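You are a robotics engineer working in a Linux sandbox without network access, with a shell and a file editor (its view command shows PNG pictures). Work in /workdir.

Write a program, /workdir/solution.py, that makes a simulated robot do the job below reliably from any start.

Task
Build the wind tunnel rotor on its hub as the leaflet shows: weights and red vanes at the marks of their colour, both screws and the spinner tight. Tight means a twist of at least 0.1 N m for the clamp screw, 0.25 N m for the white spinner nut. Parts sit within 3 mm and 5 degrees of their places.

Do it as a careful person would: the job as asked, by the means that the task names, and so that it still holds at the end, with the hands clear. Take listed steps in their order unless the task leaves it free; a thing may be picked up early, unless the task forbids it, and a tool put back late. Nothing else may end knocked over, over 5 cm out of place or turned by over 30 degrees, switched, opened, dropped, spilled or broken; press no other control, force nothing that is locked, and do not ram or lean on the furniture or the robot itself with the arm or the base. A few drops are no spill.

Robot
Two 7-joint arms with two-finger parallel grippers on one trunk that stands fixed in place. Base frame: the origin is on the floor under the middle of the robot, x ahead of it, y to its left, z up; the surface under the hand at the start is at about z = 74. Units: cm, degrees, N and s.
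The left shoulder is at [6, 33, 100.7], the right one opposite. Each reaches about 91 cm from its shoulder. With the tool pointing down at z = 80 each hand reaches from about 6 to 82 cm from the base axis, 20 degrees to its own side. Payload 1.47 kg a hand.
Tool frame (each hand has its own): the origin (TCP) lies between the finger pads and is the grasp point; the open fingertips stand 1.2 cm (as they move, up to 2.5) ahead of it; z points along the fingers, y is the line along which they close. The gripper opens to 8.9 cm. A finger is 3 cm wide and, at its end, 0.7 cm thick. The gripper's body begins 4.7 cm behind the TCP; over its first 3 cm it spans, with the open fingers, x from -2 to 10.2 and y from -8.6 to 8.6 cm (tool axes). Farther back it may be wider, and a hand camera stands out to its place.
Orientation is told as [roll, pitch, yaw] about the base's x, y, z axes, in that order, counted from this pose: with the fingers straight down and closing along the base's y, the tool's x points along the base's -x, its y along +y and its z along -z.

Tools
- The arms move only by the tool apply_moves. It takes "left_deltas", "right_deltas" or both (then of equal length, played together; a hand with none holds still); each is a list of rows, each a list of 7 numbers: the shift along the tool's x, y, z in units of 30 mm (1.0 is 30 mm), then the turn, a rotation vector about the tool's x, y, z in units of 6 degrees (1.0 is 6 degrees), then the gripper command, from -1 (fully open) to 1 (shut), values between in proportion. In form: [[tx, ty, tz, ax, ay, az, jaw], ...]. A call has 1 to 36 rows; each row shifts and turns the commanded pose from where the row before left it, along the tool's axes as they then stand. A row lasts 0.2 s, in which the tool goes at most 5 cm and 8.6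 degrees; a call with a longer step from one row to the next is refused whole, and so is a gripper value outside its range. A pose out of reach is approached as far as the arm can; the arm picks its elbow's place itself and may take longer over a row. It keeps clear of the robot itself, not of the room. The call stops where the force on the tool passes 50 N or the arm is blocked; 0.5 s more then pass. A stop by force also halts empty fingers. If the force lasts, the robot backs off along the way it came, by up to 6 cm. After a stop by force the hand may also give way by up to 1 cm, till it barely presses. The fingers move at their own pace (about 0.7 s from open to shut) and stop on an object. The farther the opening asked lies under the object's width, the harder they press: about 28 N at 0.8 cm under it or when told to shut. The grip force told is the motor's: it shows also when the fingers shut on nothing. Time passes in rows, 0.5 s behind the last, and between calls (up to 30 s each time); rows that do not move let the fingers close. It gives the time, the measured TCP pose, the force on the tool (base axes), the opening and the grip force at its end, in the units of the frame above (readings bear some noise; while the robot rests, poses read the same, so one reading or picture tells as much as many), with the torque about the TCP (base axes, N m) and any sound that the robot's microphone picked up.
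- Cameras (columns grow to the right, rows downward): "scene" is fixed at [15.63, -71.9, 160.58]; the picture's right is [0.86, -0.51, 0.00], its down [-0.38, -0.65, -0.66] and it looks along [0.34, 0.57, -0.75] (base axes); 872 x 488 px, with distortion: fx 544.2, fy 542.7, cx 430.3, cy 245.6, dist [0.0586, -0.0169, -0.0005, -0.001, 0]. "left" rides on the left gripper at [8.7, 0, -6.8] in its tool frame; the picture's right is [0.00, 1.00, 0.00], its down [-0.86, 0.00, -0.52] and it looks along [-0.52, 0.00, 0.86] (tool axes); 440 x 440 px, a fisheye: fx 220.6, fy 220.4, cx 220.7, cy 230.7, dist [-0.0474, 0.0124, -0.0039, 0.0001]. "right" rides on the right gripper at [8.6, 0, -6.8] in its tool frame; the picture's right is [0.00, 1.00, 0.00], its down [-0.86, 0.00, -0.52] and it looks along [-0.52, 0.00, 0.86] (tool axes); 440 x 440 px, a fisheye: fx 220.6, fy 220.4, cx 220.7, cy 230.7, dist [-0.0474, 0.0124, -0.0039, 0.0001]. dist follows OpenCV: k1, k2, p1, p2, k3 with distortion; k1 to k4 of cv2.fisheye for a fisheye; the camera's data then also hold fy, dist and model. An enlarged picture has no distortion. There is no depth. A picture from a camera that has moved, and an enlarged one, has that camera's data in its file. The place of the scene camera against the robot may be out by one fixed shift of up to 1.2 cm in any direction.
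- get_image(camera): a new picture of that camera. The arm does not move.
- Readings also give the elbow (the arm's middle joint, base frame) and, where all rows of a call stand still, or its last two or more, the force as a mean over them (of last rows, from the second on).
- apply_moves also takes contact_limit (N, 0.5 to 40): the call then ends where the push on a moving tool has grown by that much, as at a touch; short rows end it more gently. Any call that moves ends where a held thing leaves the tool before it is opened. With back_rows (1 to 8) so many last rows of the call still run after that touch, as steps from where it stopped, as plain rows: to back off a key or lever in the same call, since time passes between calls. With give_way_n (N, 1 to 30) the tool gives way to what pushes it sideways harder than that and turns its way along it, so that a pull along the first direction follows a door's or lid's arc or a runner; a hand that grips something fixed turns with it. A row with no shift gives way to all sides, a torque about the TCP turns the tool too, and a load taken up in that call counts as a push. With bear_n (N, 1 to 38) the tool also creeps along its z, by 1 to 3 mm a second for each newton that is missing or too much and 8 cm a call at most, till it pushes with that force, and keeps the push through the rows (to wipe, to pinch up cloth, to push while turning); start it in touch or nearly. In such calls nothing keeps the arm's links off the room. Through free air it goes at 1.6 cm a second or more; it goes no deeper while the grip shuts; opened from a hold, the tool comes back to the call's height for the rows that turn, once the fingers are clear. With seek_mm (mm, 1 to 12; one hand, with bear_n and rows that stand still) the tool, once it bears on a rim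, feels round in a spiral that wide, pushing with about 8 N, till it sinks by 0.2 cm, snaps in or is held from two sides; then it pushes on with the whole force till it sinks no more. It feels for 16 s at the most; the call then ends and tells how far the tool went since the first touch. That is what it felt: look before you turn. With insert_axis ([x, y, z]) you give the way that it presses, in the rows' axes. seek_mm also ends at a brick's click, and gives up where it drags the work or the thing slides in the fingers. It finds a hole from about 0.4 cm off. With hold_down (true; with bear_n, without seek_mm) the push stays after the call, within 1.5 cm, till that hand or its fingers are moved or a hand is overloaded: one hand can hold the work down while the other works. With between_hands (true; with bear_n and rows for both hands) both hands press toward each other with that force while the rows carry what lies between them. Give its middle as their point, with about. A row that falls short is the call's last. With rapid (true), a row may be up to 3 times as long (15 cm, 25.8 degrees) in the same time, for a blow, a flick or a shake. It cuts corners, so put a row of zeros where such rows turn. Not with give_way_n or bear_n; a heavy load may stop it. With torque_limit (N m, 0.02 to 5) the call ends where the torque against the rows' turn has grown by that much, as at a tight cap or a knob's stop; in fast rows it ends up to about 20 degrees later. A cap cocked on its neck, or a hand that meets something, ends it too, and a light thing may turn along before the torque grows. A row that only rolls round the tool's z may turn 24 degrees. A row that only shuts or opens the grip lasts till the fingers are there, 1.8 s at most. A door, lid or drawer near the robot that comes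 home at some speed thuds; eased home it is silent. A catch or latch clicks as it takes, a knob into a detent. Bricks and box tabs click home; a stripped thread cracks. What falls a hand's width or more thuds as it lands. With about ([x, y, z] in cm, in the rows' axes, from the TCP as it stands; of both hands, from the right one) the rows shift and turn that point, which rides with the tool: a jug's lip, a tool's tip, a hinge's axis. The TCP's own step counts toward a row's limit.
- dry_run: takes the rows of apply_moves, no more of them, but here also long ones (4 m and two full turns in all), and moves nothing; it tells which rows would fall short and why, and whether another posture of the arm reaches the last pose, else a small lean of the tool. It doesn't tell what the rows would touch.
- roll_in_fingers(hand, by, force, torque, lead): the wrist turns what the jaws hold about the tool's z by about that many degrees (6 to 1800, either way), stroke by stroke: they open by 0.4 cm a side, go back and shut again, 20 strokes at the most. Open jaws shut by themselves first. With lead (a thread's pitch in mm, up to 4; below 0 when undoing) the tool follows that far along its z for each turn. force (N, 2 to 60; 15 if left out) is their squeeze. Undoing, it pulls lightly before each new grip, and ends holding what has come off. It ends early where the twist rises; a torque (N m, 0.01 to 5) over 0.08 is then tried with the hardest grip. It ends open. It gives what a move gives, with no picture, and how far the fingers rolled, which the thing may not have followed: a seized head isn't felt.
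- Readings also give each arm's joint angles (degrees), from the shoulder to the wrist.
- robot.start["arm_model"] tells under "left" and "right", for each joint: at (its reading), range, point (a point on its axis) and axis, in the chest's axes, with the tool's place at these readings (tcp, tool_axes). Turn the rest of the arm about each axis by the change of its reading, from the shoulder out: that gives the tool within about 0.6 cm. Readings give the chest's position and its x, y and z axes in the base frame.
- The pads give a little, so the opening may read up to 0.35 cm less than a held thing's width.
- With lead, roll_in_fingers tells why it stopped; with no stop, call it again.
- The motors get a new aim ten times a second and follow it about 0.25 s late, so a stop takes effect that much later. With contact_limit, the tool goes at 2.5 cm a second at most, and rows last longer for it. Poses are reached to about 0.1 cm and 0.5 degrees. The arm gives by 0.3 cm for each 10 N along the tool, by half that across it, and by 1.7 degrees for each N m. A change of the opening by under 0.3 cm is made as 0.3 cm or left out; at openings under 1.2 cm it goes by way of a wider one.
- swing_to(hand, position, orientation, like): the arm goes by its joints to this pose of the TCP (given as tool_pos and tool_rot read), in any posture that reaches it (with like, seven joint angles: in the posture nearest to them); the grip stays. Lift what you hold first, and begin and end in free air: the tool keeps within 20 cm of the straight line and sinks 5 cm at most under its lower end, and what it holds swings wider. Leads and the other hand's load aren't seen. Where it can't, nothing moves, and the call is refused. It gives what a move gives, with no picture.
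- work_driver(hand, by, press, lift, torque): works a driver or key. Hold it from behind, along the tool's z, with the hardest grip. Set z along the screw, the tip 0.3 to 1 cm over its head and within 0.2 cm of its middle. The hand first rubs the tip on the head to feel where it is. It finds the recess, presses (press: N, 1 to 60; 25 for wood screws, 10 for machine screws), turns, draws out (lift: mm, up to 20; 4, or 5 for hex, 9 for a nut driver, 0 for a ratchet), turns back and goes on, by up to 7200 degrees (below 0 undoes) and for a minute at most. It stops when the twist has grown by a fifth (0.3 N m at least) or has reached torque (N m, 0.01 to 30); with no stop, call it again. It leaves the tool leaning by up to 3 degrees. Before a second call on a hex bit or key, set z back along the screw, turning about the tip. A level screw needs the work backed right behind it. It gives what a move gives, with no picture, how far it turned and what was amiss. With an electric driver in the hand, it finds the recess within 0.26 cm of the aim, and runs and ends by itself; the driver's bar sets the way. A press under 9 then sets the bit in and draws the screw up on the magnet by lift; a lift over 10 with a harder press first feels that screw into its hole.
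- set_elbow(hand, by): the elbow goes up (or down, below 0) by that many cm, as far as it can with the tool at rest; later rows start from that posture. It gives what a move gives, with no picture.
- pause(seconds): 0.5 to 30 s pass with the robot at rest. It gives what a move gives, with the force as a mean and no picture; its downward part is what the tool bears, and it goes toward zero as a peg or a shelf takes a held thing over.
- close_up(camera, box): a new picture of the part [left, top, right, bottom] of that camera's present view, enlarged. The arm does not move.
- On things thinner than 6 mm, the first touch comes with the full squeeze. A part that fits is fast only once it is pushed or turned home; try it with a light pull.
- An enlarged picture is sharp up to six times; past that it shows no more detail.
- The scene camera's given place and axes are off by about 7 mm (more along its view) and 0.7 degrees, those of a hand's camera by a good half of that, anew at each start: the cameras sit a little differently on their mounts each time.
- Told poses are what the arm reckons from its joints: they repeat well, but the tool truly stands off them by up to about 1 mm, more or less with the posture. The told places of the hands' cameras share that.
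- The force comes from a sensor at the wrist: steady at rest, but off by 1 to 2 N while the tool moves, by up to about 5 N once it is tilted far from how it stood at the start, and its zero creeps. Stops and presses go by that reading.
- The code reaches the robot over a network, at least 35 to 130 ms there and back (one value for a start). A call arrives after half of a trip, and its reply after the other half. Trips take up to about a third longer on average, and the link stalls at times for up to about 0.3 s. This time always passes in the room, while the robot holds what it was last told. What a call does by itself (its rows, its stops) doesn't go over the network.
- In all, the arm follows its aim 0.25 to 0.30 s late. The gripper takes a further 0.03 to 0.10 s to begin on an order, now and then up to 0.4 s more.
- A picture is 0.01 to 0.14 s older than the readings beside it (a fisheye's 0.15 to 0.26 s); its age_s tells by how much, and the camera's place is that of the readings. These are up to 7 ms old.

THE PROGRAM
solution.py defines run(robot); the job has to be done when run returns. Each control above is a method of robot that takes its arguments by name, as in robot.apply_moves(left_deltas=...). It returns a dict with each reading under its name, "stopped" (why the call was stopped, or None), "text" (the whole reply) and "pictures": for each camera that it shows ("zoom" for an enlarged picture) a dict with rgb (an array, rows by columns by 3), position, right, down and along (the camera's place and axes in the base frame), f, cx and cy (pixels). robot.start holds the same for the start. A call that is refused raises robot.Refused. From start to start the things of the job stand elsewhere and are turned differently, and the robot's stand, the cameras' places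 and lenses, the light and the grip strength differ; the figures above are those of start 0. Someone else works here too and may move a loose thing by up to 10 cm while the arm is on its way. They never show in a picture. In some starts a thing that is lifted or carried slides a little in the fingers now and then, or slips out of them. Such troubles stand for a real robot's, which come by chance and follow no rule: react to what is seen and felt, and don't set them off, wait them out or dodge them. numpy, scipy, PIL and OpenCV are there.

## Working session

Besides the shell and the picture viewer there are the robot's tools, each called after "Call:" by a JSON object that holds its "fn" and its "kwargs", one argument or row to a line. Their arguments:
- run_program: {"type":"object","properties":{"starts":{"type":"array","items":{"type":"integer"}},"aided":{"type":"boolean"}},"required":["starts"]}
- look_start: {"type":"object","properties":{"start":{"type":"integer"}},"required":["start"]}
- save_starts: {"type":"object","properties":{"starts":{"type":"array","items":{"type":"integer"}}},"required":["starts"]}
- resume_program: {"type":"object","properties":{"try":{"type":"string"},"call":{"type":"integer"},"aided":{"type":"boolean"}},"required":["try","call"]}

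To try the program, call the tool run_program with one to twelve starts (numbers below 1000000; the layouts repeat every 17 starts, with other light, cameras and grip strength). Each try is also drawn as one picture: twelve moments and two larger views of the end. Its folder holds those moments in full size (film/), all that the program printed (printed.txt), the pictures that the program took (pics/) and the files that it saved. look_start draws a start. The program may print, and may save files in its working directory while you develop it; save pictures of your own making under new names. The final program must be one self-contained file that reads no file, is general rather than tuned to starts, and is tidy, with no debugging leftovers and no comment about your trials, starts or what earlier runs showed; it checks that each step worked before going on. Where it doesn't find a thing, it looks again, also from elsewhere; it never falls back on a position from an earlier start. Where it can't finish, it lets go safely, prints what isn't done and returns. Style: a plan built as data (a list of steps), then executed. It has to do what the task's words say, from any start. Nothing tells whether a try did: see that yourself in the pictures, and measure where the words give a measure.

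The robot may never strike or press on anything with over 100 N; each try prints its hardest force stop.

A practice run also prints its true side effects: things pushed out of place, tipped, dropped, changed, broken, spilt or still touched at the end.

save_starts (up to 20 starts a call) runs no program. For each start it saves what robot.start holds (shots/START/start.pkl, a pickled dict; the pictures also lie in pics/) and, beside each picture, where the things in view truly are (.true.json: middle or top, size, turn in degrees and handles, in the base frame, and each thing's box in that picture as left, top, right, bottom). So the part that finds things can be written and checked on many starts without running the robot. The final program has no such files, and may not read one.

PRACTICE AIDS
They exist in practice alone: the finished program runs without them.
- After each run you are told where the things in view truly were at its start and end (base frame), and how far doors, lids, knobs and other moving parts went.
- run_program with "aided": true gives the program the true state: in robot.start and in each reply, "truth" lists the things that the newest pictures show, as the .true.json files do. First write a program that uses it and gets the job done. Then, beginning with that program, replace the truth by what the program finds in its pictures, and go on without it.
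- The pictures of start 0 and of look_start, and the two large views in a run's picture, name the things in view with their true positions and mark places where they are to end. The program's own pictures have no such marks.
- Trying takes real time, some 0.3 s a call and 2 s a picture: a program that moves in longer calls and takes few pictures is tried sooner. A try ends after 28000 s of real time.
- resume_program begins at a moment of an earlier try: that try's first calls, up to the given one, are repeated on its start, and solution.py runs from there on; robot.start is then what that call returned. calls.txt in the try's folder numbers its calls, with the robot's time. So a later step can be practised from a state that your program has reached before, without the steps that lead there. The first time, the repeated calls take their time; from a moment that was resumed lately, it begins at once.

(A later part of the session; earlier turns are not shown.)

Call:
{"fn": "run_program", "kwargs": {
  "starts": [44,45,46,47,48,49,50,51,52,53,54,55]
}}

```text
start 44: the program ran to its end; ended at 1839 s after 730 calls; force stops 0; side effects: none; picture: runs/032_start44/film.png
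truly, at the start (base frame, cm): brass balance weight middle [39.7, 32.4, 75.4], turned -137.0 degrees; brass balance weight middle [37.9, 12.2, 76.0], turned -97.0 degrees; blue balance weight middle [33.6, 21.7, 74.7], turned -108.0 degrees; blue balance weight middle [33.7, 12.1, 75.4], turned -80.0 degrees; steel dowel pin middle [42.1, 39.0, 76.2], turned -151.0 degrees; steel dowel pin middle [42.6, 15.9, 76.8], turned -97.0 degrees; black rotor vane middle [45.6, -38.6, 76.6], turned -95.0 degrees; black rotor vane middle [64.7, -48.0, 75.1], turned -128.0 degrees; red gauge vane middle [37.2, -37.9, 76.6], turned -95.0 degrees; black rotor vane middle [49.8, -39.0, 76.6], turned -95.0 degrees; black rotor vane middle [58.7, -30.1, 75.1], turned 167.0 degrees; black rotor vane middle [41.4, -38.2, 76.6], turned -95.0 degrees; red gauge vane middle [54.0, -39.4, 76.6], turned -95.0 degrees; black rotor vane middle [33.1, -37.5, 76.6], turned -95.0 degrees; rotor clamp disc middle [61.4, 12.5, 75.0], turned 35.0 degrees; yellow power ring middle [46.5, 27.7, 74.9], turned 1.0 degrees
truly, at the end (base frame, cm): brass balance weight middle [52.4, -14.9, 80.4], turned 77.0 degrees; brass balance weight middle [47.3, -14.5, 80.4], turned 3.0 degrees; blue balance weight middle [47.8, -9.3, 80.4], turned -173.0 degrees; blue balance weight middle [52.8, -9.8, 80.4], turned 119.0 degrees; steel dowel pin middle [46.5, -11.8, 81.2], turned 150.0 degrees; steel dowel pin middle [53.7, -12.4, 81.2], turned 106.0 degrees; black rotor vane middle [46.7, -1.5, 80.6], turned 108.0 degrees; black rotor vane middle [59.9, -17.3, 80.5], turned -28.0 degrees; red gauge vane middle [39.5, -15.4, 80.5], turned -163.0 degrees; black rotor vane middle [45.0, -21.9, 80.5],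 turned -118.0 degrees; black rotor vane middle [55.2, -2.3, 80.6], turned 62.0 degrees; black rotor vane middle [40.2, -7.0, 80.5], turned 153.0 degrees; red gauge vane middle [60.7, -8.8, 80.5], turned 17.0 degrees; black rotor vane middle [53.4, -22.7, 80.5], turned -72.0 degrees; rotor clamp disc middle [50.0, -12.1, 83.0], turned -94.0 degrees; yellow power ring middle [50.1, -12.1, 85.0], turned -143.0 degrees
left []
real 2151 cpu 90

start 45: the program ran to its end; ended at 1776 s after 734 calls; force stops 0; side effects: none; picture: runs/032_start45/film.png
truly, at the start (base frame, cm): brass balance weight middle [30.1, 22.7, 75.4], turned 53.0 degrees; brass balance weight middle [35.1, 22.8, 76.0], turned -96.0 degrees; blue balance weight middle [35.5, 26.9, 76.0], turned -96.0 degrees; blue balance weight middle [35.4, 12.1, 75.4], turned -84.0 degrees; steel dowel pin middle [48.6, 43.1, 76.2], turned -174.0 degrees; steel dowel pin middle [39.7, 26.5, 76.8], turned -96.0 degrees; black rotor vane middle [39.8, -33.0, 76.6], turned -98.0 degrees; black rotor vane middle [52.3, -34.7, 76.6], turned -98.0 degrees; red gauge vane middle [31.5, -31.9, 76.6], turned -98.0 degrees; black rotor vane middle [44.0, -33.6, 76.6], turned -98.0 degrees; black rotor vane middle [67.7, -18.9, 75.1], turned 51.0 degrees; black rotor vane middle [35.7, -32.5, 76.6], turned -98.0 degrees; red gauge vane middle [49.2, -21.7, 75.1], turned -155.0 degrees; black rotor vane middle [27.3, -31.3, 76.6], turned -98.0 degrees; rotor clamp disc middle [71.8, 31.5, 75.0], turned -176.0 degrees; yellow power ring middle [51.8, 13.8, 74.9], turned -39.0 degrees
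truly, at the end (base frame, cm): brass balance weight middle [49.2, -8.7, 80.4], turned -93.0 degrees; brass balance weight middle [44.1, -8.2, 80.4], turned -13.0 degrees; blue balance weight middle [44.6, -3.1, 80.4], turned -118.0 degrees; blue balance weight middle [49.7, -3.7, 80.4], turned -83.0 degrees; steel dowel pin middle [43.3, -5.6, 81.2], turned -127.0 degrees; steel dowel pin middle [50.5, -6.3, 81.2], turned -147.0 degrees; black rotor vane middle [43.7, 4.7, 80.5], turned 107.0 degrees; black rotor vane middle [50.2, -16.6, 80.6], turned -73.0 degrees; red gauge vane middle [36.3, -9.2, 80.6], turned -163.0 degrees; black rotor vane middle [41.7, -15.7, 80.5], turned -119.0 degrees; black rotor vane middle [52.1, 3.9, 80.5], turned 62.0 degrees; black rotor vane middle [37.1, -0.7, 80.6], turned 152.0 degrees; red gauge vane middle [57.5, -2.7, 80.6], turned 17.0 degrees; black rotor vane middle [56.7, -11.2, 80.5], turned -28.0 degrees; rotor clamp disc middle [46.9, -5.9, 83.0], turned -97.0 degrees; yellow power ring middle [46.9, -5.9, 85.0], turned -9.0 degrees
fit yellow ring 1: the yellow ring is not where it was
left []
real 2145 cpu 95

start 46: the program ran to its end; ended at 1789 s after 710 calls; force stops 0; side effects: none; picture: runs/032_start46/film.png
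truly, at the start (base frame, cm): brass balance weight middle [59.5, 21.7, 75.4], turned 122.0 degrees; brass balance weight middle [46.4, -8.3, 75.4], turned 15.0 degrees; blue balance weight middle [40.7, 11.9, 75.4], turned -152.0 degrees; blue balance weight middle [40.4, -0.8, 75.4], turned -53.0 degrees; steel dowel pin middle [58.8, 1.1, 76.2], turned -43.0 degrees; steel dowel pin middle [52.0, 9.3, 76.8], turned 172.0 degrees; black rotor vane middle [42.6, -55.8, 76.6], turned -93.0 degrees; black rotor vane middle [55.2, -56.5, 76.6], turned -93.0 degrees; red gauge vane middle [34.2, -55.4, 76.6], turned -93.0 degrees; black rotor vane middle [35.1, -37.0, 75.1], turned 142.0 degrees; black rotor vane middle [65.3, -63.0, 75.1], turned -108.0 degrees; black rotor vane middle [38.4, -55.6, 76.6], turned -93.0 degrees; red gauge vane middle [51.0, -56.3, 76.6], turned -93.0 degrees; black rotor vane middle [30.0, -55.1, 76.6], turned -93.0 degrees; rotor clamp disc middle [69.4, -12.3, 75.0], turned 1.0 degrees; yellow power ring middle [39.6, -16.5, 74.9], turned -175.0 degrees
truly, at the end (base frame, cm): brass balance weight middle [49.0, -29.8, 80.4], turned 114.0 degrees; blue balance weight middle [50.1, -24.8, 80.4], turned 173.0 degrees; blue balance weight middle [55.1, -25.9, 80.4], turned 42.0 degrees; steel dowel pin middle [55.6, -28.6, 81.3], turned 179.0 degrees; steel dowel pin middle [48.5, -27.1, 81.2], turned 130.0 degrees; black rotor vane middle [50.0, -16.9, 80.5], turned 100.0 degrees; black rotor vane middle [45.8, -37.0, 80.5], turned -124.0 degrees; red gauge vane middle [41.1, -29.9, 80.5], turned -169.0 degrees; black rotor vane middle [58.3, -18.7, 80.6], turned 56.0 degrees; black rotor vane middle [61.2, -34.1, 80.6], turned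 -34.0 degrees; black rotor vane middle [42.9, -21.6, 80.6], turned 146.0 degrees; red gauge vane middle [63.0, -25.8, 80.5], turned 11.0 degrees; black rotor vane middle [54.1, -38.7, 80.5], turned -79.0 degrees; rotor clamp disc middle [52.1, -27.8, 83.0], turned 79.0 degrees; yellow power ring middle [52.1, -27.9, 85.0], turned 150.0 degrees; green radio ring middle [52.0, -27.8, 86.5], turned 14.0 degrees
left []
real 2053 cpu 100

start 47: the program ran to its end; ended at 2477 s after 1111 calls; force stops 0; side effects: none; picture: runs/032_start47/film.png
truly, at the start (base frame, cm): brass balance weight middle [40.1, 37.3, 75.4], turned -8.0 degrees; brass balance weight middle [39.0, 15.9, 76.0], turned -79.0 degrees; blue balance weight middle [33.0, 22.2, 75.4], turned 111.0 degrees; blue balance weight middle [34.6, 4.8, 75.4], turned -165.0 degrees; steel dowel pin middle [31.8, 28.0, 76.2], turned 165.0 degrees; steel dowel pin middle [42.3, 20.8, 76.8], turned -79.0 degrees; black rotor vane middle [59.2, -35.8, 76.6], turned -80.0 degrees; black rotor vane middle [71.6, -33.5, 76.6], turned -80.0 degrees; red gauge vane middle [50.9, -37.3, 76.6], turned -80.0 degrees; black rotor vane middle [63.3, -35.0, 76.6], turned -80.0 degrees; black rotor vane middle [89.7, -30.2, 75.1], turned 16.0 degrees; black rotor vane middle [55.0, -36.5, 76.6], turned -80.0 degrees; red gauge vane middle [75.0, -17.9, 75.1], turned -72.0 degrees; black rotor vane middle [49.6, -24.1, 75.1], turned -32.0 degrees; rotor clamp disc middle [63.2, 14.1, 75.0], turned 77.0 degrees; yellow power ring middle [51.7, 31.8, 74.9], turned -10.0 degrees
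truly, at the end (base frame, cm): brass balance weight middle [59.4, -11.1, 80.4], turned 108.0 degrees; brass balance weight middle [54.4, -12.0, 80.4], turned 33.0 degrees; blue balance weight middle [53.5, -6.9, 80.4], turned 94.0 degrees; blue balance weight middle [58.4, -6.1, 80.4], turned -1.0 degrees; steel dowel pin middle [52.9, -9.6, 81.3], turned 123.0 degrees; steel dowel pin middle [60.0, -8.4, 81.2], turned 138.0 degrees; black rotor vane middle [50.4, 0.3, 80.5], turned 123.0 degrees; black rotor vane middle [62.5, -18.3, 80.5], turned -57.0 degrees; red gauge vane middle [47.1, -15.0, 80.5], turned -147.0 degrees; black rotor vane middle [54.1, -19.9, 80.5], turned -102.0 degrees; black rotor vane middle [67.3, -11.3, 80.6], turned -11.0 degrees; black rotor vane middle [45.6, -6.7, 80.5], turned 168.0 degrees; red gauge vane middle [65.7, -3.0, 80.6], turned 33.0 degrees; black rotor vane middle [58.8, 1.8, 80.5], turned 78.0 degrees; rotor clamp disc middle [56.5, -9.0, 83.0], turned -80.0 degrees; yellow power ring middle [56.4, -9.1, 85.0], turned -43.0 degrees
fit blue weight 1: the blue weight slipped out of the left hand
fit black vane 6: the fingers closed to 1.6 cm, which is not the black vane's width
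fit black vane 6: the fingers closed to 1.6 cm, which is not the black vane's width
fit black vane 6: the fingers closed to 1.4 cm, which is not the black vane's width
fit black vane 6: the black vane slipped out of the right hand
fit black vane 6: the right forearm has no room on the way to the black vane
fit black vane 6: the fingers closed to 0.0 cm, which is not the black vane's width
fit black vane 6: the black vane slipped out of the right hand
fit yellow ring 1: the yellow ring slipped out of the left hand
fit green ring 1: the green ring is not where it was
left []
real 2684 cpu 185

start 48: the program ran to its end; ended at 1954 s after 793 calls; force stops 0; side effects: none; picture: runs/032_start48/film.png
truly, at the start (base frame, cm): brass balance weight middle [41.5, 24.3, 75.4], turned 15.0 degrees; brass balance weight middle [39.0, 1.0, 75.4], turned 40.0 degrees; blue balance weight middle [40.1, 19.8, 75.4], turned 17.0 degrees; blue balance weight middle [40.2, -3.6, 75.4], turned -86.0 degrees; steel dowel pin middle [48.3, 21.2, 76.2], turned 144.0 degrees; steel dowel pin middle [46.6, 14.0, 76.8], turned -105.0 degrees; black rotor vane middle [37.2, -45.7, 76.6], turned -107.0 degrees; black rotor vane middle [64.5, -29.7, 75.1], turned 93.0 degrees; red gauge vane middle [29.1, -43.2, 76.6], turned -107.0 degrees; black rotor vane middle [41.2, -46.9, 76.6], turned -107.0 degrees; black rotor vane middle [71.1, -50.7, 75.1], turned -58.0 degrees; black rotor vane middle [33.1, -44.4, 76.6], turned -107.0 degrees; red gauge vane middle [45.2, -48.1, 76.6], turned -107.0 degrees; black rotor vane middle [40.5, -28.3, 75.1], turned -27.0 degrees; rotor clamp disc middle [66.7, 19.6, 75.0], turned -69.0 degrees; yellow power ring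 middle [60.8, 1.1, 74.9], turned -80.0 degrees
truly, at the end (base frame, cm): brass balance weight middle [50.4, -22.3, 80.4], turned -142.0 degrees; brass balance weight middle [45.5, -21.0, 80.4], turned 36.0 degrees; blue balance weight middle [46.8, -16.1, 80.4], turned -4.0 degrees; blue balance weight middle [51.7, -17.4, 80.4], turned 20.0 degrees; steel dowel pin middle [45.1, -18.3, 81.2], turned 91.0 degrees; steel dowel pin middle [52.1, -20.1, 81.2], turned -9.0 degrees; black rotor vane middle [41.9, -28.0, 80.5], turned -127.0 degrees; black rotor vane middle [47.1, -8.2, 80.5], turned 98.0 degrees; red gauge vane middle [37.6, -20.7, 80.6], turned -173.0 degrees; black rotor vane middle [50.1, -30.2, 80.5], turned -82.0 degrees; black rotor vane middle [57.4, -25.9, 80.5], turned -38.0 degrees; black rotor vane middle [39.8, -12.5, 80.6], turned 143.0 degrees; red gauge vane middle [59.6, -17.7, 80.6], turned 7.0 degrees; black rotor vane middle [55.3, -10.4, 80.6], turned 53.0 degrees; rotor clamp disc middle [48.6, -19.2, 83.0], turned -105.0 degrees; yellow power ring middle [48.6, -19.2, 85.0], turned -103.0 degrees
left []
real 2207 cpu 105

start 49: the program ran to its end; ended at 1801 s after 726 calls; force stops 1, the hardest at 51 N; side effects: none; picture: runs/032_start49/film.png
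truly, at the start (base frame, cm): brass balance weight middle [39.4, 29.5, 75.4], turned 163.0 degrees; brass balance weight middle [45.0, 3.8, 75.4], turned 99.0 degrees; blue balance weight middle [40.6, 18.7, 76.0], turned -74.0 degrees; blue balance weight middle [42.9, 10.6, 76.0], turned -74.0 degrees; steel dowel pin middle [40.7, 33.2, 76.2], turned -12.0 degrees; steel dowel pin middle [44.6, 19.8, 76.8], turned -74.0 degrees; black rotor vane middle [49.1, -24.0, 75.1], turned 99.0 degrees; black rotor vane middle [70.0, -36.3, 76.6], turned -81.0 degrees; red gauge vane middle [49.3, -39.7, 76.6], turned -81.0 degrees; black rotor vane middle [71.2, -14.6, 75.1], turned 21.0 degrees; black rotor vane middle [76.8, -25.3, 75.1], turned 98.0 degrees; black rotor vane middle [53.4, -39.0, 76.6], turned -81.0 degrees; red gauge vane middle [65.9, -37.0, 76.6], turned -81.0 degrees; black rotor vane middle [45.2, -40.4, 76.6], turned -81.0 degrees; rotor clamp disc middle [59.6, 16.9, 75.0], turned 89.0 degrees; yellow power ring middle [49.5, 32.2, 74.9], turned -68.0 degrees
truly, at the end (base frame, cm): brass balance weight middle [59.9, -10.3, 80.4], turned -156.0 degrees; brass balance weight middle [54.8, -10.9, 80.4], turned 107.0 degrees; blue balance weight middle [54.2, -5.8, 80.4], turned 165.0 degrees; blue balance weight middle [59.3, -5.2, 80.4], turned 44.0 degrees; steel dowel pin middle [53.5, -8.5, 81.4], turned 63.0 degrees; steel dowel pin middle [60.6, -7.6, 81.2], turned 152.0 degrees; black rotor vane middle [51.6, 1.7, 80.5], turned 119.0 degrees; black rotor vane middle [62.4, -17.7, 80.5], turned -61.0 degrees; red gauge vane middle [47.4, -13.4, 80.6], turned -151.0 degrees; black rotor vane middle [60.0, 2.7, 80.5], turned 74.0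 degrees; black rotor vane middle [46.4, -5.0, 80.5], turned 164.0 degrees; black rotor vane middle [54.0, -18.7, 80.5], turned -106.0 degrees; red gauge vane middle [66.7, -2.6, 80.6], turned 29.0 degrees; black rotor vane middle [67.7, -11.0, 80.5], turned -16.0 degrees; rotor clamp disc middle [57.1, -8.0, 83.0], turned 97.0 degrees; yellow power ring middle [57.1, -8.0, 85.0], turned -98.0 degrees
start the spinner on its thread: the spinner is not where it was
left []
real 2101 cpu 103

start 50: the program ran to its end; ended at 2018 s after 810 calls; force stops 0; side effects: none; picture: runs/032_start50/film.png
truly, at the start (base frame, cm): brass balance weight middle [29.9, 32.9, 75.4], turned 117.0 degrees; brass balance weight middle [30.9, 22.5, 75.4], turned 152.0 degrees; blue balance weight middle [29.9, 27.3, 75.4], turned -134.0 degrees; blue balance weight middle [37.4, 8.4, 75.4], turned -46.0 degrees; steel dowel pin middle [40.5, 31.6, 76.8], turned -90.0 degrees; steel dowel pin middle [40.5, 27.4, 76.8], turned -90.0 degrees; black rotor vane middle [50.0, -30.1, 76.6], turned -84.0 degrees; black rotor vane middle [69.7, -31.2, 75.2], turned 2.0 degrees; red gauge vane middle [41.7, -31.1, 76.6], turned -84.0 degrees; black rotor vane middle [54.2, -29.6, 76.6], turned -84.0 degrees; black rotor vane middle [67.9, -12.3, 75.1], turned 16.0 degrees; black rotor vane middle [39.8, -12.9, 75.1], turned 164.0 degrees; red gauge vane middle [58.4, -29.2, 76.6], turned -84.0 degrees; black rotor vane middle [42.2, -19.1, 75.1], turned -16.0 degrees; rotor clamp disc middle [57.8, 19.7, 75.0], turned 139.0 degrees; yellow power ring middle [41.9, 48.1, 74.9], turned -148.0 degrees
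truly, at the end (base frame, cm): brass balance weight middle [53.3, -4.4, 80.4], turned -22.0 degrees; blue balance weight middle [47.9, 0.4, 80.4], turned -163.0 degrees; blue balance weight middle [53.1, 0.7, 80.4], turned 69.0 degrees; steel dowel pin middle [47.0, -2.1, 81.3], turned -19.0 degrees; steel dowel pin middle [54.2, -1.7, 81.2], turned 115.0 degrees; black rotor vane middle [47.0, -12.4, 80.5], turned -109.0 degrees; black rotor vane middle [61.1, -5.6, 80.6], turned -19.0 degrees; red gauge vane middle [40.7, -6.8, 80.6], turned -154.0 degrees; black rotor vane middle [55.5, -11.9, 80.5], turned -64.0 degrees; black rotor vane middle [40.2, 1.8, 80.6], turned 160.0 degrees; black rotor vane middle [54.3, 8.6, 80.6], turned 71.0 degrees; red gauge vane middle [60.7, 2.9, 80.6], turned 26.0 degrees; black rotor vane middle [45.8, 8.1, 80.6], turned 115.0 degrees; rotor clamp disc middle [50.6, -1.9, 83.0], turned 92.0 degrees; yellow power ring middle [50.7, -2.0, 85.0], turned 146.0 degrees; green radio ring middle [50.6, -2.0, 86.5], turned 170.0 degrees
fit black vane 1: the clamp disc is not where it was
left []
real 2412 cpu 140

start 51: the program ran to its end; ended at 1947 s after 779 calls; force stops 0; side effects: none; picture: runs/032_start51/film.png
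truly, at the start (base frame, cm): brass balance weight middle [32.3, 41.5, 75.4], turned -33.0 degrees; brass balance weight middle [36.3, 12.9, 76.0], turned -51.0 degrees; blue balance weight middle [37.5, 31.7, 75.4], turned 97.0 degrees; blue balance weight middle [38.9, 9.6, 76.0], turned -51.0 degrees; steel dowel pin middle [49.7, 24.6, 76.2], turned -67.0 degrees; steel dowel pin middle [36.9, 18.8, 76.8], turned -51.0 degrees; black rotor vane middle [58.2, -33.3, 76.6], turned -76.0 degrees; black rotor vane middle [70.4, -30.3, 76.6], turned -76.0 degrees; red gauge vane middle [43.5, -16.6, 75.1], turned 77.0 degrees; black rotor vane middle [62.2, -32.3, 76.6], turned -76.0 degrees; black rotor vane middle [74.5, -29.4, 76.6], turned -76.0 degrees; black rotor vane middle [54.1, -34.3, 76.6], turned -76.0 degrees; red gauge vane middle [67.1, -3.5, 75.1], turned 136.0 degrees; black rotor vane middle [45.5, -27.4, 75.1], turned 13.0 degrees; rotor clamp disc middle [61.4, 15.4, 75.0], turned 8.0 degrees; yellow power ring middle [47.4, 31.0, 74.9], turned 30.0 degrees
truly, at the end (base frame, cm): brass balance weight middle [57.5, -8.1, 80.4], turned -116.0 degrees; brass balance weight middle [52.6, -9.3, 80.4], turned -39.0 degrees; blue balance weight middle [51.3, -4.4, 80.4], turned -18.0 degrees; blue balance weight middle [56.3, -3.1, 80.4], turned -39.0 degrees; steel dowel pin middle [57.9, -5.3, 81.2], turned 178.0 degrees; steel dowel pin middle [51.0, -7.1, 81.2], turned -81.0 degrees; black rotor vane middle [47.8, 2.7, 80.5], turned 127.0 degrees; black rotor vane middle [61.1, -15.2, 80.6], turned -53.0 degrees; red gauge vane middle [45.6, -12.9, 80.6], turned -143.0 degrees; black rotor vane middle [52.8, -17.2, 80.6], turned -99.0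 degrees; black rotor vane middle [65.4, -7.9, 80.6], turned -9.0 degrees; black rotor vane middle [43.5, -4.6, 80.6], turned 171.0 degrees; red gauge vane middle [63.4, 0.4, 80.5], turned 36.0 degrees; black rotor vane middle [56.1, 4.7, 80.5], turned 81.0 degrees; rotor clamp disc middle [54.5, -6.2, 83.0], turned 104.0 degrees; yellow power ring middle [54.4, -6.2, 85.0], turned -14.0 degrees
fit brass weight 2: the brass weight slipped out of the left hand
fit dowel pin 1: the dowel pin slipped out of the left hand
left []
real 2206 cpu 109

start 52: the program ran to its end; ended at 1927 s after 763 calls; force stops 0; side effects: none; picture: runs/032_start52/film.png
truly, at the start (base frame, cm): brass balance weight middle [33.4, 19.1, 76.0], turned -76.0 degrees; brass balance weight middle [30.1, 8.5, 75.4], turned 18.0 degrees; blue balance weight middle [34.4, 15.0, 76.0], turned -76.0 degrees; blue balance weight middle [38.8, -0.3, 75.4], turned -139.0 degrees; steel dowel pin middle [37.4, 20.1, 76.8], turned -76.0 degrees; steel dowel pin middle [38.5, 16.0, 76.8], turned -76.0 degrees; black rotor vane middle [53.8, -33.7, 75.1], turned -172.0 degrees; black rotor vane middle [70.9, -40.3, 76.6], turned -77.0 degrees; red gauge vane middle [50.4, -45.1, 76.6], turned -77.0 degrees; black rotor vane middle [62.7, -42.2, 76.6], turned -77.0 degrees; black rotor vane middle [77.4, -12.5, 75.1], turned 79.0 degrees; black rotor vane middle [54.5, -44.1, 76.6], turned -77.0 degrees; red gauge vane middle [68.4, -24.8, 75.1], turned 54.0 degrees; black rotor vane middle [48.8, -26.7, 75.2], turned 27.0 degrees; rotor clamp disc middle [56.1, 18.3, 75.0], turned 110.0 degrees; yellow power ring middle [42.9, 36.3, 74.9], turned 131.0 degrees
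truly, at the end (base frame, cm): brass balance weight middle [59.4, -17.5, 80.4], turned 95.0 degrees; brass balance weight middle [54.4, -18.6, 80.4], turned 114.0 degrees; blue balance weight middle [53.3, -13.7, 80.4], turned 95.0 degrees; blue balance weight middle [58.3, -12.5, 80.4], turned -1.0 degrees; steel dowel pin middle [52.8, -16.4, 81.2], turned -101.0 degrees; steel dowel pin middle [59.8, -14.7, 81.4], turned -99.0 degrees; black rotor vane middle [49.8, -6.6, 80.6], turned 127.0 degrees; black rotor vane middle [62.8, -24.6, 80.5], turned -54.0 degrees; red gauge vane middle [47.3, -22.0, 80.5], turned -145.0 degrees; black rotor vane middle [54.6, -26.5, 80.5], turned -98.0 degrees; black rotor vane middle [58.2, -4.6, 80.6], turned 81.0 degrees; black rotor vane middle [45.4, -13.8, 80.6], turned 171.0 degrees; red gauge vane middle [65.4, -9.1, 80.6], turned 36.0 degrees; black rotor vane middle [67.3, -17.4, 80.6], turned -9.0 degrees; rotor clamp disc middle [56.4, -15.6, 83.0], turned 104.0 degrees; yellow power ring middle [56.4, -15.6, 85.0], turned -30.0 degrees
left []
real 2262 cpu 127

start 53: the program ran to its end; ended at 1959 s after 796 calls; force stops 0; side effects: none; picture: runs/032_start53/film.png
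truly, at the start (base frame, cm): brass balance weight middle [46.3, 46.2, 75.4], turned -178.0 degrees; brass balance weight middle [35.4, 28.1, 75.4], turned 158.0 degrees; blue balance weight middle [31.8, 39.3, 75.4], turned -44.0 degrees; blue balance weight middle [53.6, 19.0, 75.4], turned 30.0 degrees; steel dowel pin middle [41.2, 47.4, 76.2], turned 42.0 degrees; steel dowel pin middle [42.0, 36.4, 76.8], turned -82.0 degrees; black rotor vane middle [62.0, -20.5, 76.6], turned -81.0 degrees; black rotor vane middle [74.4, -18.6, 76.6], turned -81.0 degrees; red gauge vane middle [53.7, -21.7, 76.6], turned -81.0 degrees; black rotor vane middle [50.8, -7.0, 75.1], turned 142.0 degrees; black rotor vane middle [76.2, -2.1, 75.1], turned 26.0 degrees; black rotor vane middle [57.8, -21.1, 76.6], turned -81.0 degrees; red gauge vane middle [70.3, -19.2, 76.6], turned -81.0 degrees; black rotor vane middle [49.5, -22.4, 76.6], turned -81.0 degrees; rotor clamp disc middle [66.3, 24.7, 75.0], turned -64.0 degrees; yellow power ring middle [64.5, 45.4, 74.9], turned -71.0 degrees
truly, at the end (base frame, cm): brass balance weight middle [59.7, 4.4, 80.4], turned -93.0 degrees; brass balance weight middle [54.7, 3.8, 80.4], turned -112.0 degrees; blue balance weight middle [54.0, 8.8, 80.4], turned -116.0 degrees; blue balance weight middle [59.0, 9.5, 80.4], turned 134.0 degrees; steel dowel pin middle [53.3, 6.1, 81.2], turned 120.0 degrees; steel dowel pin middle [60.4, 7.1, 81.3], turned 14.0 degrees; black rotor vane middle [54.1, -4.2, 80.5], turned -104.0 degrees; black rotor vane middle [62.6, -2.9, 80.6], turned -58.0 degrees; red gauge vane middle [47.3, 1.0, 80.5], turned -150.0 degrees; black rotor vane middle [59.6, 17.4, 80.5], turned 75.0 degrees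; black rotor vane middle [51.2, 16.1, 80.5], turned 121.0 degrees; black rotor vane middle [46.1, 9.4, 80.5], turned 165.0 degrees; red gauge vane middle [66.4, 12.3, 80.5], turned 31.0 degrees; black rotor vane middle [67.6, 3.9, 80.5], turned -14.0 degrees; rotor clamp disc middle [56.8, 6.6, 83.0], turned -81.0 degrees; yellow power ring middle [56.9, 6.6, 85.0], turned 0.0 degrees
start the spinner on its thread: the spinner is not where it was
left []
real 2341 cpu 131

start 54: the program ran to its end; ended at 2151 s after 884 calls; force stops 0; side effects: none; picture: runs/032_start54/film.png
truly, at the start (base frame, cm): brass balance weight middle [27.9, 15.4, 75.4], turned -176.0 degrees; brass balance weight middle [31.5, 1.4, 75.4], turned -83.0 degrees; blue balance weight middle [32.6, 14.8, 76.0], turned -81.0 degrees; blue balance weight middle [36.9, -3.2, 75.4], turned 45.0 degrees; steel dowel pin middle [40.8, 24.7, 76.2], turned -157.0 degrees; steel dowel pin middle [36.8, 15.5, 76.8], turned -81.0 degrees; black rotor vane middle [52.2, -40.5, 76.6], turned -80.0 degrees; black rotor vane middle [65.4, -13.2, 75.1], turned 53.0 degrees; red gauge vane middle [38.5, -20.6, 75.1], turned 50.0 degrees; black rotor vane middle [56.3, -39.7, 76.6], turned -80.0 degrees; black rotor vane middle [68.7, -37.6, 76.6], turned -80.0 degrees; black rotor vane middle [48.0, -41.2, 76.6], turned -80.0 degrees; red gauge vane middle [60.5, -39.0, 76.6], turned -80.0 degrees; black rotor vane middle [38.1, -45.4, 74.8], turned -69.0 degrees; rotor clamp disc middle [54.4, 5.8, 75.0], turned 19.0 degrees; yellow power ring middle [47.6, 35.2, 74.9], turned -4.0 degrees
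truly, at the end (base frame, cm): brass balance weight middle [53.8, -18.0, 80.4], turned -14.0 degrees; brass balance weight middle [48.8, -18.7, 80.4], turned 50.0 degrees; blue balance weight middle [48.0, -13.6, 80.4], turned -104.0 degrees; blue balance weight middle [53.1, -13.0, 80.4], turned 69.0 degrees; steel dowel pin middle [47.3, -16.3, 81.2], turned -92.0 degrees; steel dowel pin middle [54.5, -15.4, 81.2], turned 137.0 degrees; black rotor vane middle [45.3, -6.3, 80.6], turned 120.0 degrees; black rotor vane middle [53.7, -5.1, 80.6], turned 76.0 degrees; red gauge vane middle [60.5, -10.1, 80.6], turned 31.0 degrees; black rotor vane middle [48.0, -26.6, 80.5], turned -106.0 degrees; black rotor vane middle [56.6, -25.4, 80.5], turned -59.0 degrees; black rotor vane middle [40.2, -13.1, 80.6], turned 166.0 degrees; red gauge vane middle [41.4, -21.4, 80.6], turned -150.0 degrees; black rotor vane middle [61.7, -18.6, 80.6], turned -14.0 degrees; rotor clamp disc middle [50.9, -15.8, 83.0], turned 96.0 degrees; yellow power ring middle [51.0, -15.8, 85.0], turned -165.0 degrees
fit dowel pin 2: the fingers closed to 0.0 cm, which is not the dowel pin's width
fit screw 1: the screw slipped out of the left hand
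fit yellow ring 1: the fingers met something on their way to the yellow ring
left []
real 2474 cpu 157

start 55: the program ran to its end; ended at 2006 s after 798 calls; force stops 0; side effects: none; picture: runs/032_start55/film.png
truly, at the start (base frame, cm): brass balance weight middle [42.4, 31.1, 75.4], turned -169.0 degrees; brass balance weight middle [39.8, 15.7, 76.0], turned -107.0 degrees; blue balance weight middle [33.4, 21.8, 75.4], turned 57.0 degrees; blue balance weight middle [31.9, 15.1, 75.4], turned -33.0 degrees; steel dowel pin middle [41.3, 37.6, 76.2], turned 6.0 degrees; steel dowel pin middle [33.2, 26.9, 76.2], turned 14.0 degrees; black rotor vane middle [44.7, -38.8, 76.6], turned -99.0 degrees; black rotor vane middle [67.2, -22.4, 75.1], turned -97.0 degrees; red gauge vane middle [36.4, -37.5, 76.6], turned -99.0 degrees; black rotor vane middle [50.7, -23.8, 75.1], turned 138.0 degrees; black rotor vane middle [61.3, -41.4, 76.6], turned -99.0 degrees; black rotor vane middle [40.5, -38.1, 76.6], turned -99.0 degrees; red gauge vane middle [53.0, -40.1, 76.6], turned -99.0 degrees; black rotor vane middle [34.6, -19.8, 75.1], turned 80.0 degrees; rotor clamp disc middle [63.7, 2.5, 75.0], turned 179.0 degrees; yellow power ring middle [50.7, 46.8, 74.9], turned 88.0 degrees
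truly, at the end (base frame, cm): brass balance weight middle [52.0, -12.3, 80.4], turned 125.0 degrees; brass balance weight middle [47.0, -12.1, 80.4], turned -9.0 degrees; blue balance weight middle [47.1, -7.0, 80.4], turned 17.0 degrees; blue balance weight middle [52.2, -7.1, 80.4], turned 165.0 degrees; steel dowel pin middle [46.0, -9.5, 81.2], turned -50.0 degrees; steel dowel pin middle [53.2, -9.7, 81.2], turned -39.0 degrees; black rotor vane middle [45.1, -19.7, 80.6], turned -114.0 degrees; black rotor vane middle [45.6, 0.7, 80.5], turned 111.0 degrees; red gauge vane middle [39.2, -13.5, 80.6], turned -159.0 degrees; black rotor vane middle [54.2, 0.5, 80.5], turned 65.0 degrees; black rotor vane middle [53.6, -20.0, 80.6], turned -69.0 degrees; black rotor vane middle [39.5, -5.1, 80.6], turned 156.0 degrees; red gauge vane middle [59.9, -5.7, 80.6], turned 21.0 degrees; black rotor vane middle [59.7, -14.1, 80.6], turned -24.0 degrees; rotor clamp disc middle [49.6, -9.7, 83.0], turned -92.0 degrees; yellow power ring middle [49.6, -9.6, 85.0], turned 133.0 degrees
fit brass weight 2: the brass weight slipped out of the left hand
fit black vane 1: the black vane slipped out of the right hand
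left []
real 2370 cpu 133
```

```bash
cd /workdir && cp -r src src_032 && python3 an.py 032 14 | cut -c1-220
```

```text
== 032_start44 last: tighten the spinner | seeks 6 links (6.5, 'driver', '508') elbow (105, '547')
  619/p126 load2 [-0.27 0.01 0.23] 0.86 0.83 1
  634/p130 load2 [ 0.07 -0.36 -0.03] 0.24 0.70 1
  650/p134 load2 [0.11 0.37 0.18] 0.11 0.79 1
== 032_start45 last: tighten the spinner | seeks 6 links (7.1, 'driver', '484') elbow (107, '690')
  327/p68 sight green ring [ 0.02 -0.11] 0.19 0.47
  580/p112 insert screw 0.57 [-1.2 0.2 1. ] [0.1 0.13]
  583/p112 insert screw -0.12 [ 0. 0.6 -0.3] [-0.05 0.17]
  636/p125 sight yellow ring [-0.44 -0.44] 0.09 0.20
  638/p126 sight yellow ring [-0.42 -0.48] 0.27 0.05
  638/p126 TROUBLE fit yellow ring 1 the yellow ring is not where it was
== 032_start46 last: tighten the spinner | seeks 6 links (7.5, 'driver', '687') elbow (108, '204')
== 032_start47 last: tighten the spinner | seeks 5 links (1.0, 'driver', '564') elbow (96, '681')
  161/p47 TROUBLE fit blue weight 1 the blue weight slipped out of the left hand
  344/p75 sight red vane [0.05 0.02] 0.51 0.37
  532/p111 TROUBLE fit black vane 6 the fingers closed to 1.6 cm, which is not the black vane's width
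  548/p116 TROUBLE fit black vane 6 the fingers closed to 1.6 cm, which is not the black vane's width
  564/p121 TROUBLE fit black vane 6 the fingers closed to 1.4 cm, which is not the black vane's width
  685/p157 TROUBLE fit black vane 6 the black vane slipped out of the right hand
  694/p160 examined black vane [ 87.21 -25.85 75.31] [ 7.44 -5.28 -1.45] 14.00 0.45
  705/p164 TROUBLE fit black vane 6 the right forearm has no room on the way to the black vane
  720/p168 TROUBLE fit black vane 6 the fingers closed to 0.0 cm, which is not the black vane's width
  #728  right hand out of reach, approached as far as the arm can: row 2 (row 2: the arm is stretched; short by 1.2 c
  756/p176 TROUBLE fit black vane 6 the black vane slipped out of the right hand
  1001/p239 TROUBLE fit yellow ring 1 the yellow ring slipped out of the left hand
  1041/p250 sight green ring [0. 0.] 0.00 0.00
  1043/p251 sight green ring [0. 0.] 0.00 0.00
== 032_start48 last: tighten the spinner | seeks 1 links (8.0, 'driver', '1') elbow (108, '256')
  692/p145 load2 [0.08 0.01 0.23] 0.05 0.73 1
  706/p149 load2 [ 0.05 -0.13 0.13] 0.13 0.78 1
== 032_start49 last: tighten the spinner | seeks 5 links (8.0, 'driver', '1') elbow (107, '224')
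  #284 stopped in row 3 (right hand): the force on the tool passed its limit at 51 N (the readings are from after the
  445/p93 sight black vane [-0.05 -0.04] 0.07 0.49
  451/p95 handover [ 0.04 0.1 -0.02] [ 1.47 -0.83 1.1 ] 0.35
  652/p136 load2 [-0.04 0.02 -0. ] 0.81 0.67 1
  665/p138 sight green ring [-0.01 -0.02] 0.89 0.48
  681/p140 sight spinner [-0.43 -0.81] 0.67 0.05
  681/p140 TROUBLE start the spinner on its thread the spinner is not where it was
  690/p143 examined spinner [ 51.85 -57.28 76.8 ] [-3.84 -7.71 0. ] 0.00 0.25
== 032_start50 last: tighten the spinner | seeks 7 links (3.8, 'driver', '565') elbow (110, '226')
  312/p72 load2 [-0.06 0.05 -0.12] 0.04 0.70 1
  367/p83 sight clamp disc [-0.11 0.03] 2.58 0.08
  369/p84 sight clamp disc [0.28 0.26] 0.90 0.03
  369/p84 TROUBLE fit black vane 1 the clamp disc is not where it was
  408/p96 handover [-0.16 0.17 0.15] [ 5.04 0.93 -1.63] 0.46
  525/p120 load2 [-0.07 0.04 -0.06] 0.17 0.82 1
  562/p126 no clear way -0.08
  686/p152 insert screw 0.59 [ 0.2 0.3 -0.4] [0.14 0.19]
  688/p152 insert screw -0.06 [ 0. 0.4 -0.3] [-0.05 0.16]
  723/p163 load2 [-0.07 0.21 0.06] 0.60 0.64 1
  742/p167 load2 [0. 0.19 0.12] 0.37 0.83 1
== 032_start51 last: tighten the spinner | seeks 6 links (8.0, 'driver', '1') elbow (104, '176')
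  216/p56 TROUBLE fit brass weight 2 the brass weight slipped out of the left hand
  253/p64 TROUBLE fit dowel pin 1 the dowel pin slipped out of the left hand
  271/p70 examined dowel pin [54.46 17.22 74.92]
  510/p118 load2 [-0.1 -0. 0.16] 5.30 0.95 1
  637/p139 insert screw 0.54 [ 0. 0.5 -0.1] [0.09 0.14]
  639/p139 insert screw -0.13 [-0.5 -0.4 -0.4] [-0.01 0.16]
  704/p156 load2 [-0.02 -0.09 0.43] 0.26 0.72 1
== 032_start52 last: tighten the spinner | seeks 6 links (8.0, 'driver', '1') elbow (111, '536')
  401/p92 handover [ 0.04 -0.1 -0.09] [ 1.27 -0.53 2.73] 0.43
  679/p149 no clear way -0.43
== 032_start53 last: tighten the spinner | seeks 8 links (5.3, 'driver', '483') elbow (103, '704')
  397/p84 load2 [-0.32 0. 0.5 ] 1.94 0.54 1
  512/p103 load2 [-0.24 0.06 -0.02] 0.00 0.73 1
  668/p137 load2 [ 0.17 -0.01 -0.05] 0.61 0.65 1
  696/p143 load2 [-0.02 0.07 -0.03] 0.12 0.67 1
  746/p150 sight spinner [-0.05 0.42] 0.00 0.08
  746/p150 TROUBLE start the spinner on its thread the spinner is not where it was
== 032_start54 last: tighten the spinner | seeks 11 links (8.0, 'driver', '1') elbow (107, '578')
  288/p65 sight dowel pin [-0.39 -0.07] 0.17 0.44
  290/p66 sight dowel pin [-0.18 -0.03] 0.02 0.24
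  292/p67 sight dowel pin [-0. -0.01] 0.15 0.41
  294/p68 sight dowel pin [-0.17 -0.06] 0.09 0.19
  295/p68 TROUBLE fit dowel pin 2 the fingers closed to 0.0 cm, which is not the dowel pin's width
  306/p71 examined dowel pin [35.79 19.66 76.8 ] [ 5.53 5.75 -2.2 ] 90.00 0.34
  455/p103 load2 [-0.11 0. 0.26] 3.09 0.84 1
  675/p147 TROUBLE fit screw 1 the screw slipped out of the left hand
  684/p150 examined screw [43.98 3.01 74.58]
  744/p165 insert screw 0.73 [-1.6 0.7 -0.9] [0.07 0.14]
  746/p165 insert screw 0.60 [-1.2 0.6 -1.2] [-0.08 0.08]
  748/p165 insert screw 0.07 [-1. 0.7 -1.2] [-0.09 0. ]
  783/p176 load2 [ 0.18 -0.22 0.32] 0.50 0.73 1
  804/p179 TROUBLE fit yellow ring 1 the fingers met something on their way to the yellow ring
== 032_start55 last: tighten the spinner | seeks 7 links (8.0, 'driver', '1') elbow (114, '199')
  214/p56 TROUBLE fit brass weight 2 the brass weight slipped out of the left hand
  423/p94 TROUBLE fit black vane 1 the black vane slipped out of the right hand
  455/p103 no clear way -0.11
  457/p104 load2 [-0.11 0.05 0.15] 3.45 0.65 1
  681/p151 load2 [-0.04 -0.02 0.21] 0.35 0.68 1
  699/p155 load2 [ 0.28 0.23 -0.18] 0.05 0.63 1
  715/p159 load2 [-0.04 0.22 0.11] 0.30 0.72 1
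```

```bash
cd /workdir && ls runs/032_start47 runs/032_start47/film && cat top.py lg.sh && grep -h "roll_\|work_" runs/032_start4[4-6]/log.txt | cut -c1-520
```

```text
runs/032_start47:
calls.txt
film
film.png
log.txt
pics
printed.txt
shots.pkl
solution.py
states.pkl

runs/032_start47/film:
00_0s.png
01_56s.png
02_112s.png
03_185s.png
04_321s.png
05_505s.png
06_833s.png
07_1037s.png
08_1297s.png
09_1623s.png
10_2014s.png
11_2477s.png
# top.py RUN [call] : top view of the model
exec(open('/workdir/dev.py').read())
def top(w,sc=7,low=(20,-65),high=(100,50),extra=()):
    im=np.full((int((high[0]-low[0])*sc),int((high[1]-low[1])*sc),3),225,np.uint8)
    C=dict(red=(220,40,40),black=(30,30,30),blue=(40,80,220),yellow=(220,190,20),green=(30,160,60),wood=(200,150,90),orange=(255,120,0),metal=(120,0,120))
    P=[(p[:,2].max(),p,C.get(t.kind.colour,(160,160,170))) for t in [*w.things,*extra] for p in t.pieces]
    for _,p,c in sorted(P,key=lambda x:x[0]):
        px=np.c_[high[1]-p[:,1],high[0]-p[:,0]]*sc; h=np.int32(px[hull_of(px)]); cv2.fillConvexPoly(im,h,c); cv2.polylines(im,[h],True,(255,255,255),1)
    return im
if __name__=='__main__':
    ims=[]
    for a in sys.argv[1:]:
        r,_,n=a.partition('@'); ims.append(top(workplace(r,int(n) if n else None),6,high=(100,20)))
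    sheet(ims,3,'v/a.png',1,sys.argv[1:])
#!/bin/bash
# lg.sh RUN from to [all]
python3 - "$@" <<'PY'
import sys,re
run,a,b=sys.argv[1],int(sys.argv[2]),int(sys.argv[3]); al=len(sys.argv)>4
for l in open(f'/workdir/runs/{run}/log.txt'):
    m=re.match(r'\[(\d+) \d+s r\d+ (p\d+)\]|   #(\d+)',l)
    n=int(m.group(1) or m.group(3)) if m else n
    if not a<=n<=b: continue
    if l[0]=='[':
        s=(f'{n} {m.group(2)}'+l[m.end():] if m else l).replace('np.float64','')
        if not al and re.search(r' (reach -?0\.[01]|width)',s): continue
        print(re.sub(' +',' ',s.strip())[:200])
    elif al: l=re.sub(r'stopped in row (\d+) \(\w+ hand\): the force on the tool changed.*?as the tool got.*?(\||$)',r'touch@\1 ',l); print(re.sub(' +',' ',re.sub(r'(left|right) joints allow.*?\]|q\[.*?\]|T\[.*?\]|apply |[{}\',]','',l.rstrip()) if sys.argv[4]=='a' else l.rstrip())[:260])
PY
   #625 work_ r 0 {'hand': 'right', 'by': 3600, 'press': 10, 'lift': 4, 'torque': 0.3} p[50.53, -8.77, 101.26] r[0.7, 1.2, -26.0] F[0.2, -0.2, -5.9] T[0.06, -0.05, 0.09] w4.19 g28.0 q[7, 6, 22, 102, -1, 72, -125] the twist has grown heard: click | turned: 0.0 | stopped: the twist has grown
   #641 work_ r 0 {'hand': 'right', 'by': 3600, 'press': 10, 'lift': 4, 'torque': 0.3} p[49.58, -15.58, 101.26] r[-0.4, 0.9, 79.3] F[0.5, -0.3, -6.2] T[0.08, -0.05, 0.05] w4.19 g28.0 q[12, -2, 11, 111, -1, 71, 123] the twist has grown heard: click | turned: 0.0 | stopped: the twist has grown
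   #721 roll_ r 0 {'hand': 'right', 'by': 1800, 'lead': 1.5, 'torque': 0.4} p[50.08, -12.06, 90.25] r[-0.5, 0.3, 57.6] F[0.1, -0.3, -1.1] T[0.04, -0.02, -0.01] w6.67 g0.1 q[17, 8, 9, 119, -2, 54, 150]  fingers rolled: 920.0 | strokes: 6
   #722 roll_ r 0 {'hand': 'right', 'by': 1800, 'lead': 1.5, 'torque': 0.4} p[50.06, -12.13, 89.92] r[-0.4, 0.2, 57.4] F[0.2, -0.1, -1.1] T[0.02, 0.01, -0.02] w6.67 g0.1 q[21, 8, 4, 119, -1, 53, 149]  fingers rolled: 900.0 | strokes: 6
   #723 roll_ r 0 {'hand': 'right', 'by': 1800, 'lead': 1.5, 'torque': 0.4} p[50.05, -12.11, 89.85] r[0.3, 0.1, -163.7] F[0.1, -0.4, -1.2] T[0.06, -0.01, -0.01] w6.73 g0.0 q[13, 8, 13, 119, -2, 53, 11] the twist at the wrist rose to the torque asked for fingers rolled: 204.0 | strokes: 4 | stopped: the twist at the wrist rose to the torque asked for
   #610 work_ r 0 {'hand': 'right', 'by': 3600, 'press': 10, 'lift': 4, 'torque': 0.3} p[47.28, -2.37, 101.21] r[0.9, -0.5, -11.9] F[-1.2, 0.3, -4.3] T[-0.03, -0.15, 0.08] w4.22 g28.2 q[45, 6, -9, 102, 1, 71, -132] the twist has grown heard: click | turned: 0.0 | stopped: the twist has grown
   #621 work_ r 0 {'hand': 'right', 'by': 3600, 'press': 10, 'lift': 4, 'torque': 0.3} p[46.53, -9.4, 101.22] r[0.5, -0.8, -26.8] F[-0.9, 0.6, -4.7] T[-0.06, -0.2, 0.13] w4.22 g27.9 q[40, -2, -9, 112, -1, 69, -122] the twist has grown heard: click | turned: 0.0 | stopped: the twist has grown
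   #726 roll_ r 0 {'hand': 'right', 'by': 1800, 'lead': 1.5, 'torque': 0.4} p[46.91, -5.87, 90.27] r[-0.4, -0.6, 72.1] F[-1.1, 0.8, 0.5] T[-0.12, -0.15, 0.01] w6.69 g0.1 q[15, 8, 20, 119, -3, 53, 144]  fingers rolled: 920.0 | strokes: 6
   #727 roll_ r 0 {'hand': 'right', 'by': 1800, 'lead': 1.5, 'torque': 0.4} p[47.0, -5.89, 89.96] r[0.4, -0.2, 61.4] F[-0.9, 0.5, 0.6] T[-0.08, -0.14, 0.01] w6.73 g0.1 q[24, 8, 9, 118, -1, 53, 153]  fingers rolled: 910.0 | strokes: 6
   #728 roll_ r 0 {'hand': 'right', 'by': 1800, 'lead': 1.5, 'torque': 0.4} p[46.97, -5.86, 89.91] r[-0.6, 0.2, -148.1] F[-1.1, 0.7, 0.4] T[-0.11, -0.17, 0.01] w6.65 g0.1 q[16, 9, 18, 119, -3, 53, 4] the twist at the wrist rose to the torque asked for fingers rolled: 205.0 | strokes: 4 | stopped: the twist at the wrist rose to the torque asked for
   #611 work_ r 0 {'hand': 'right', 'by': 3600, 'press': 10, 'lift': 4, 'torque': 0.3} p[52.67, -24.24, 101.34] r[-0.1, -0.4, -47.7] F[0.4, 0.3, -5.8] T[-0.07, 0.0, 0.09] w4.19 g27.8 q[-16, -1, 27, 110, 0, 70, -122] the twist has grown heard: click | turned: 0.0 | stopped: the twist has grown
   #621 work_ r 0 {'hand': 'right', 'by': 3600, 'press': 10, 'lift': 4, 'torque': 0.3} p[51.07, -31.18, 101.32] r[-0.1, -0.9, -47.8] F[0.5, 0.3, -6.0] T[-0.07, 0.02, 0.08] w4.19 g27.8 q[-17, -6, 19, 115, 1, 70, -131] the twist has grown heard: click | turned: 0.0 | stopped: the twist has grown
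   #702 roll_ r 0 {'hand': 'right', 'by': 1800, 'lead': 1.5, 'torque': 0.4} p[51.98, -27.87, 90.23] r[0.0, -0.6, 36.1] F[0.5, 0.4, -0.8] T[-0.11, 0.07, 0.05] w6.64 g0.1 q[6, 3, 0, 125, 0, 52, 150]  fingers rolled: 920.0 | strokes: 6
   #703 roll_ r 0 {'hand': 'right', 'by': 1800, 'lead': 1.5, 'torque': 0.4} p[52.04, -27.78, 89.8] r[-0.9, 0.2, 35.9] F[0.5, 0.5, -1.0] T[-0.13, 0.07, 0.06] w6.71 g0.1 q[7, 3, 0, 125, -1, 51, 152]  fingers rolled: 900.0 | strokes: 6
   #704 roll_ r 0 {'hand': 'right', 'by': 1800, 'lead': 1.5, 'torque': 0.4} p[52.05, -27.81, 89.72] r[0.5, -0.3, -137.2] F[0.2, 0.4, -0.9] T[-0.11, 0.03, 0.05] w6.64 g0.1 q[2, 4, 5, 125, -1, 52, -35] the twist at the wrist rose to the torque asked for fingers rolled: 231.0 | strokes: 4 | stopped: the twist at the wrist rose to the torque asked for
```

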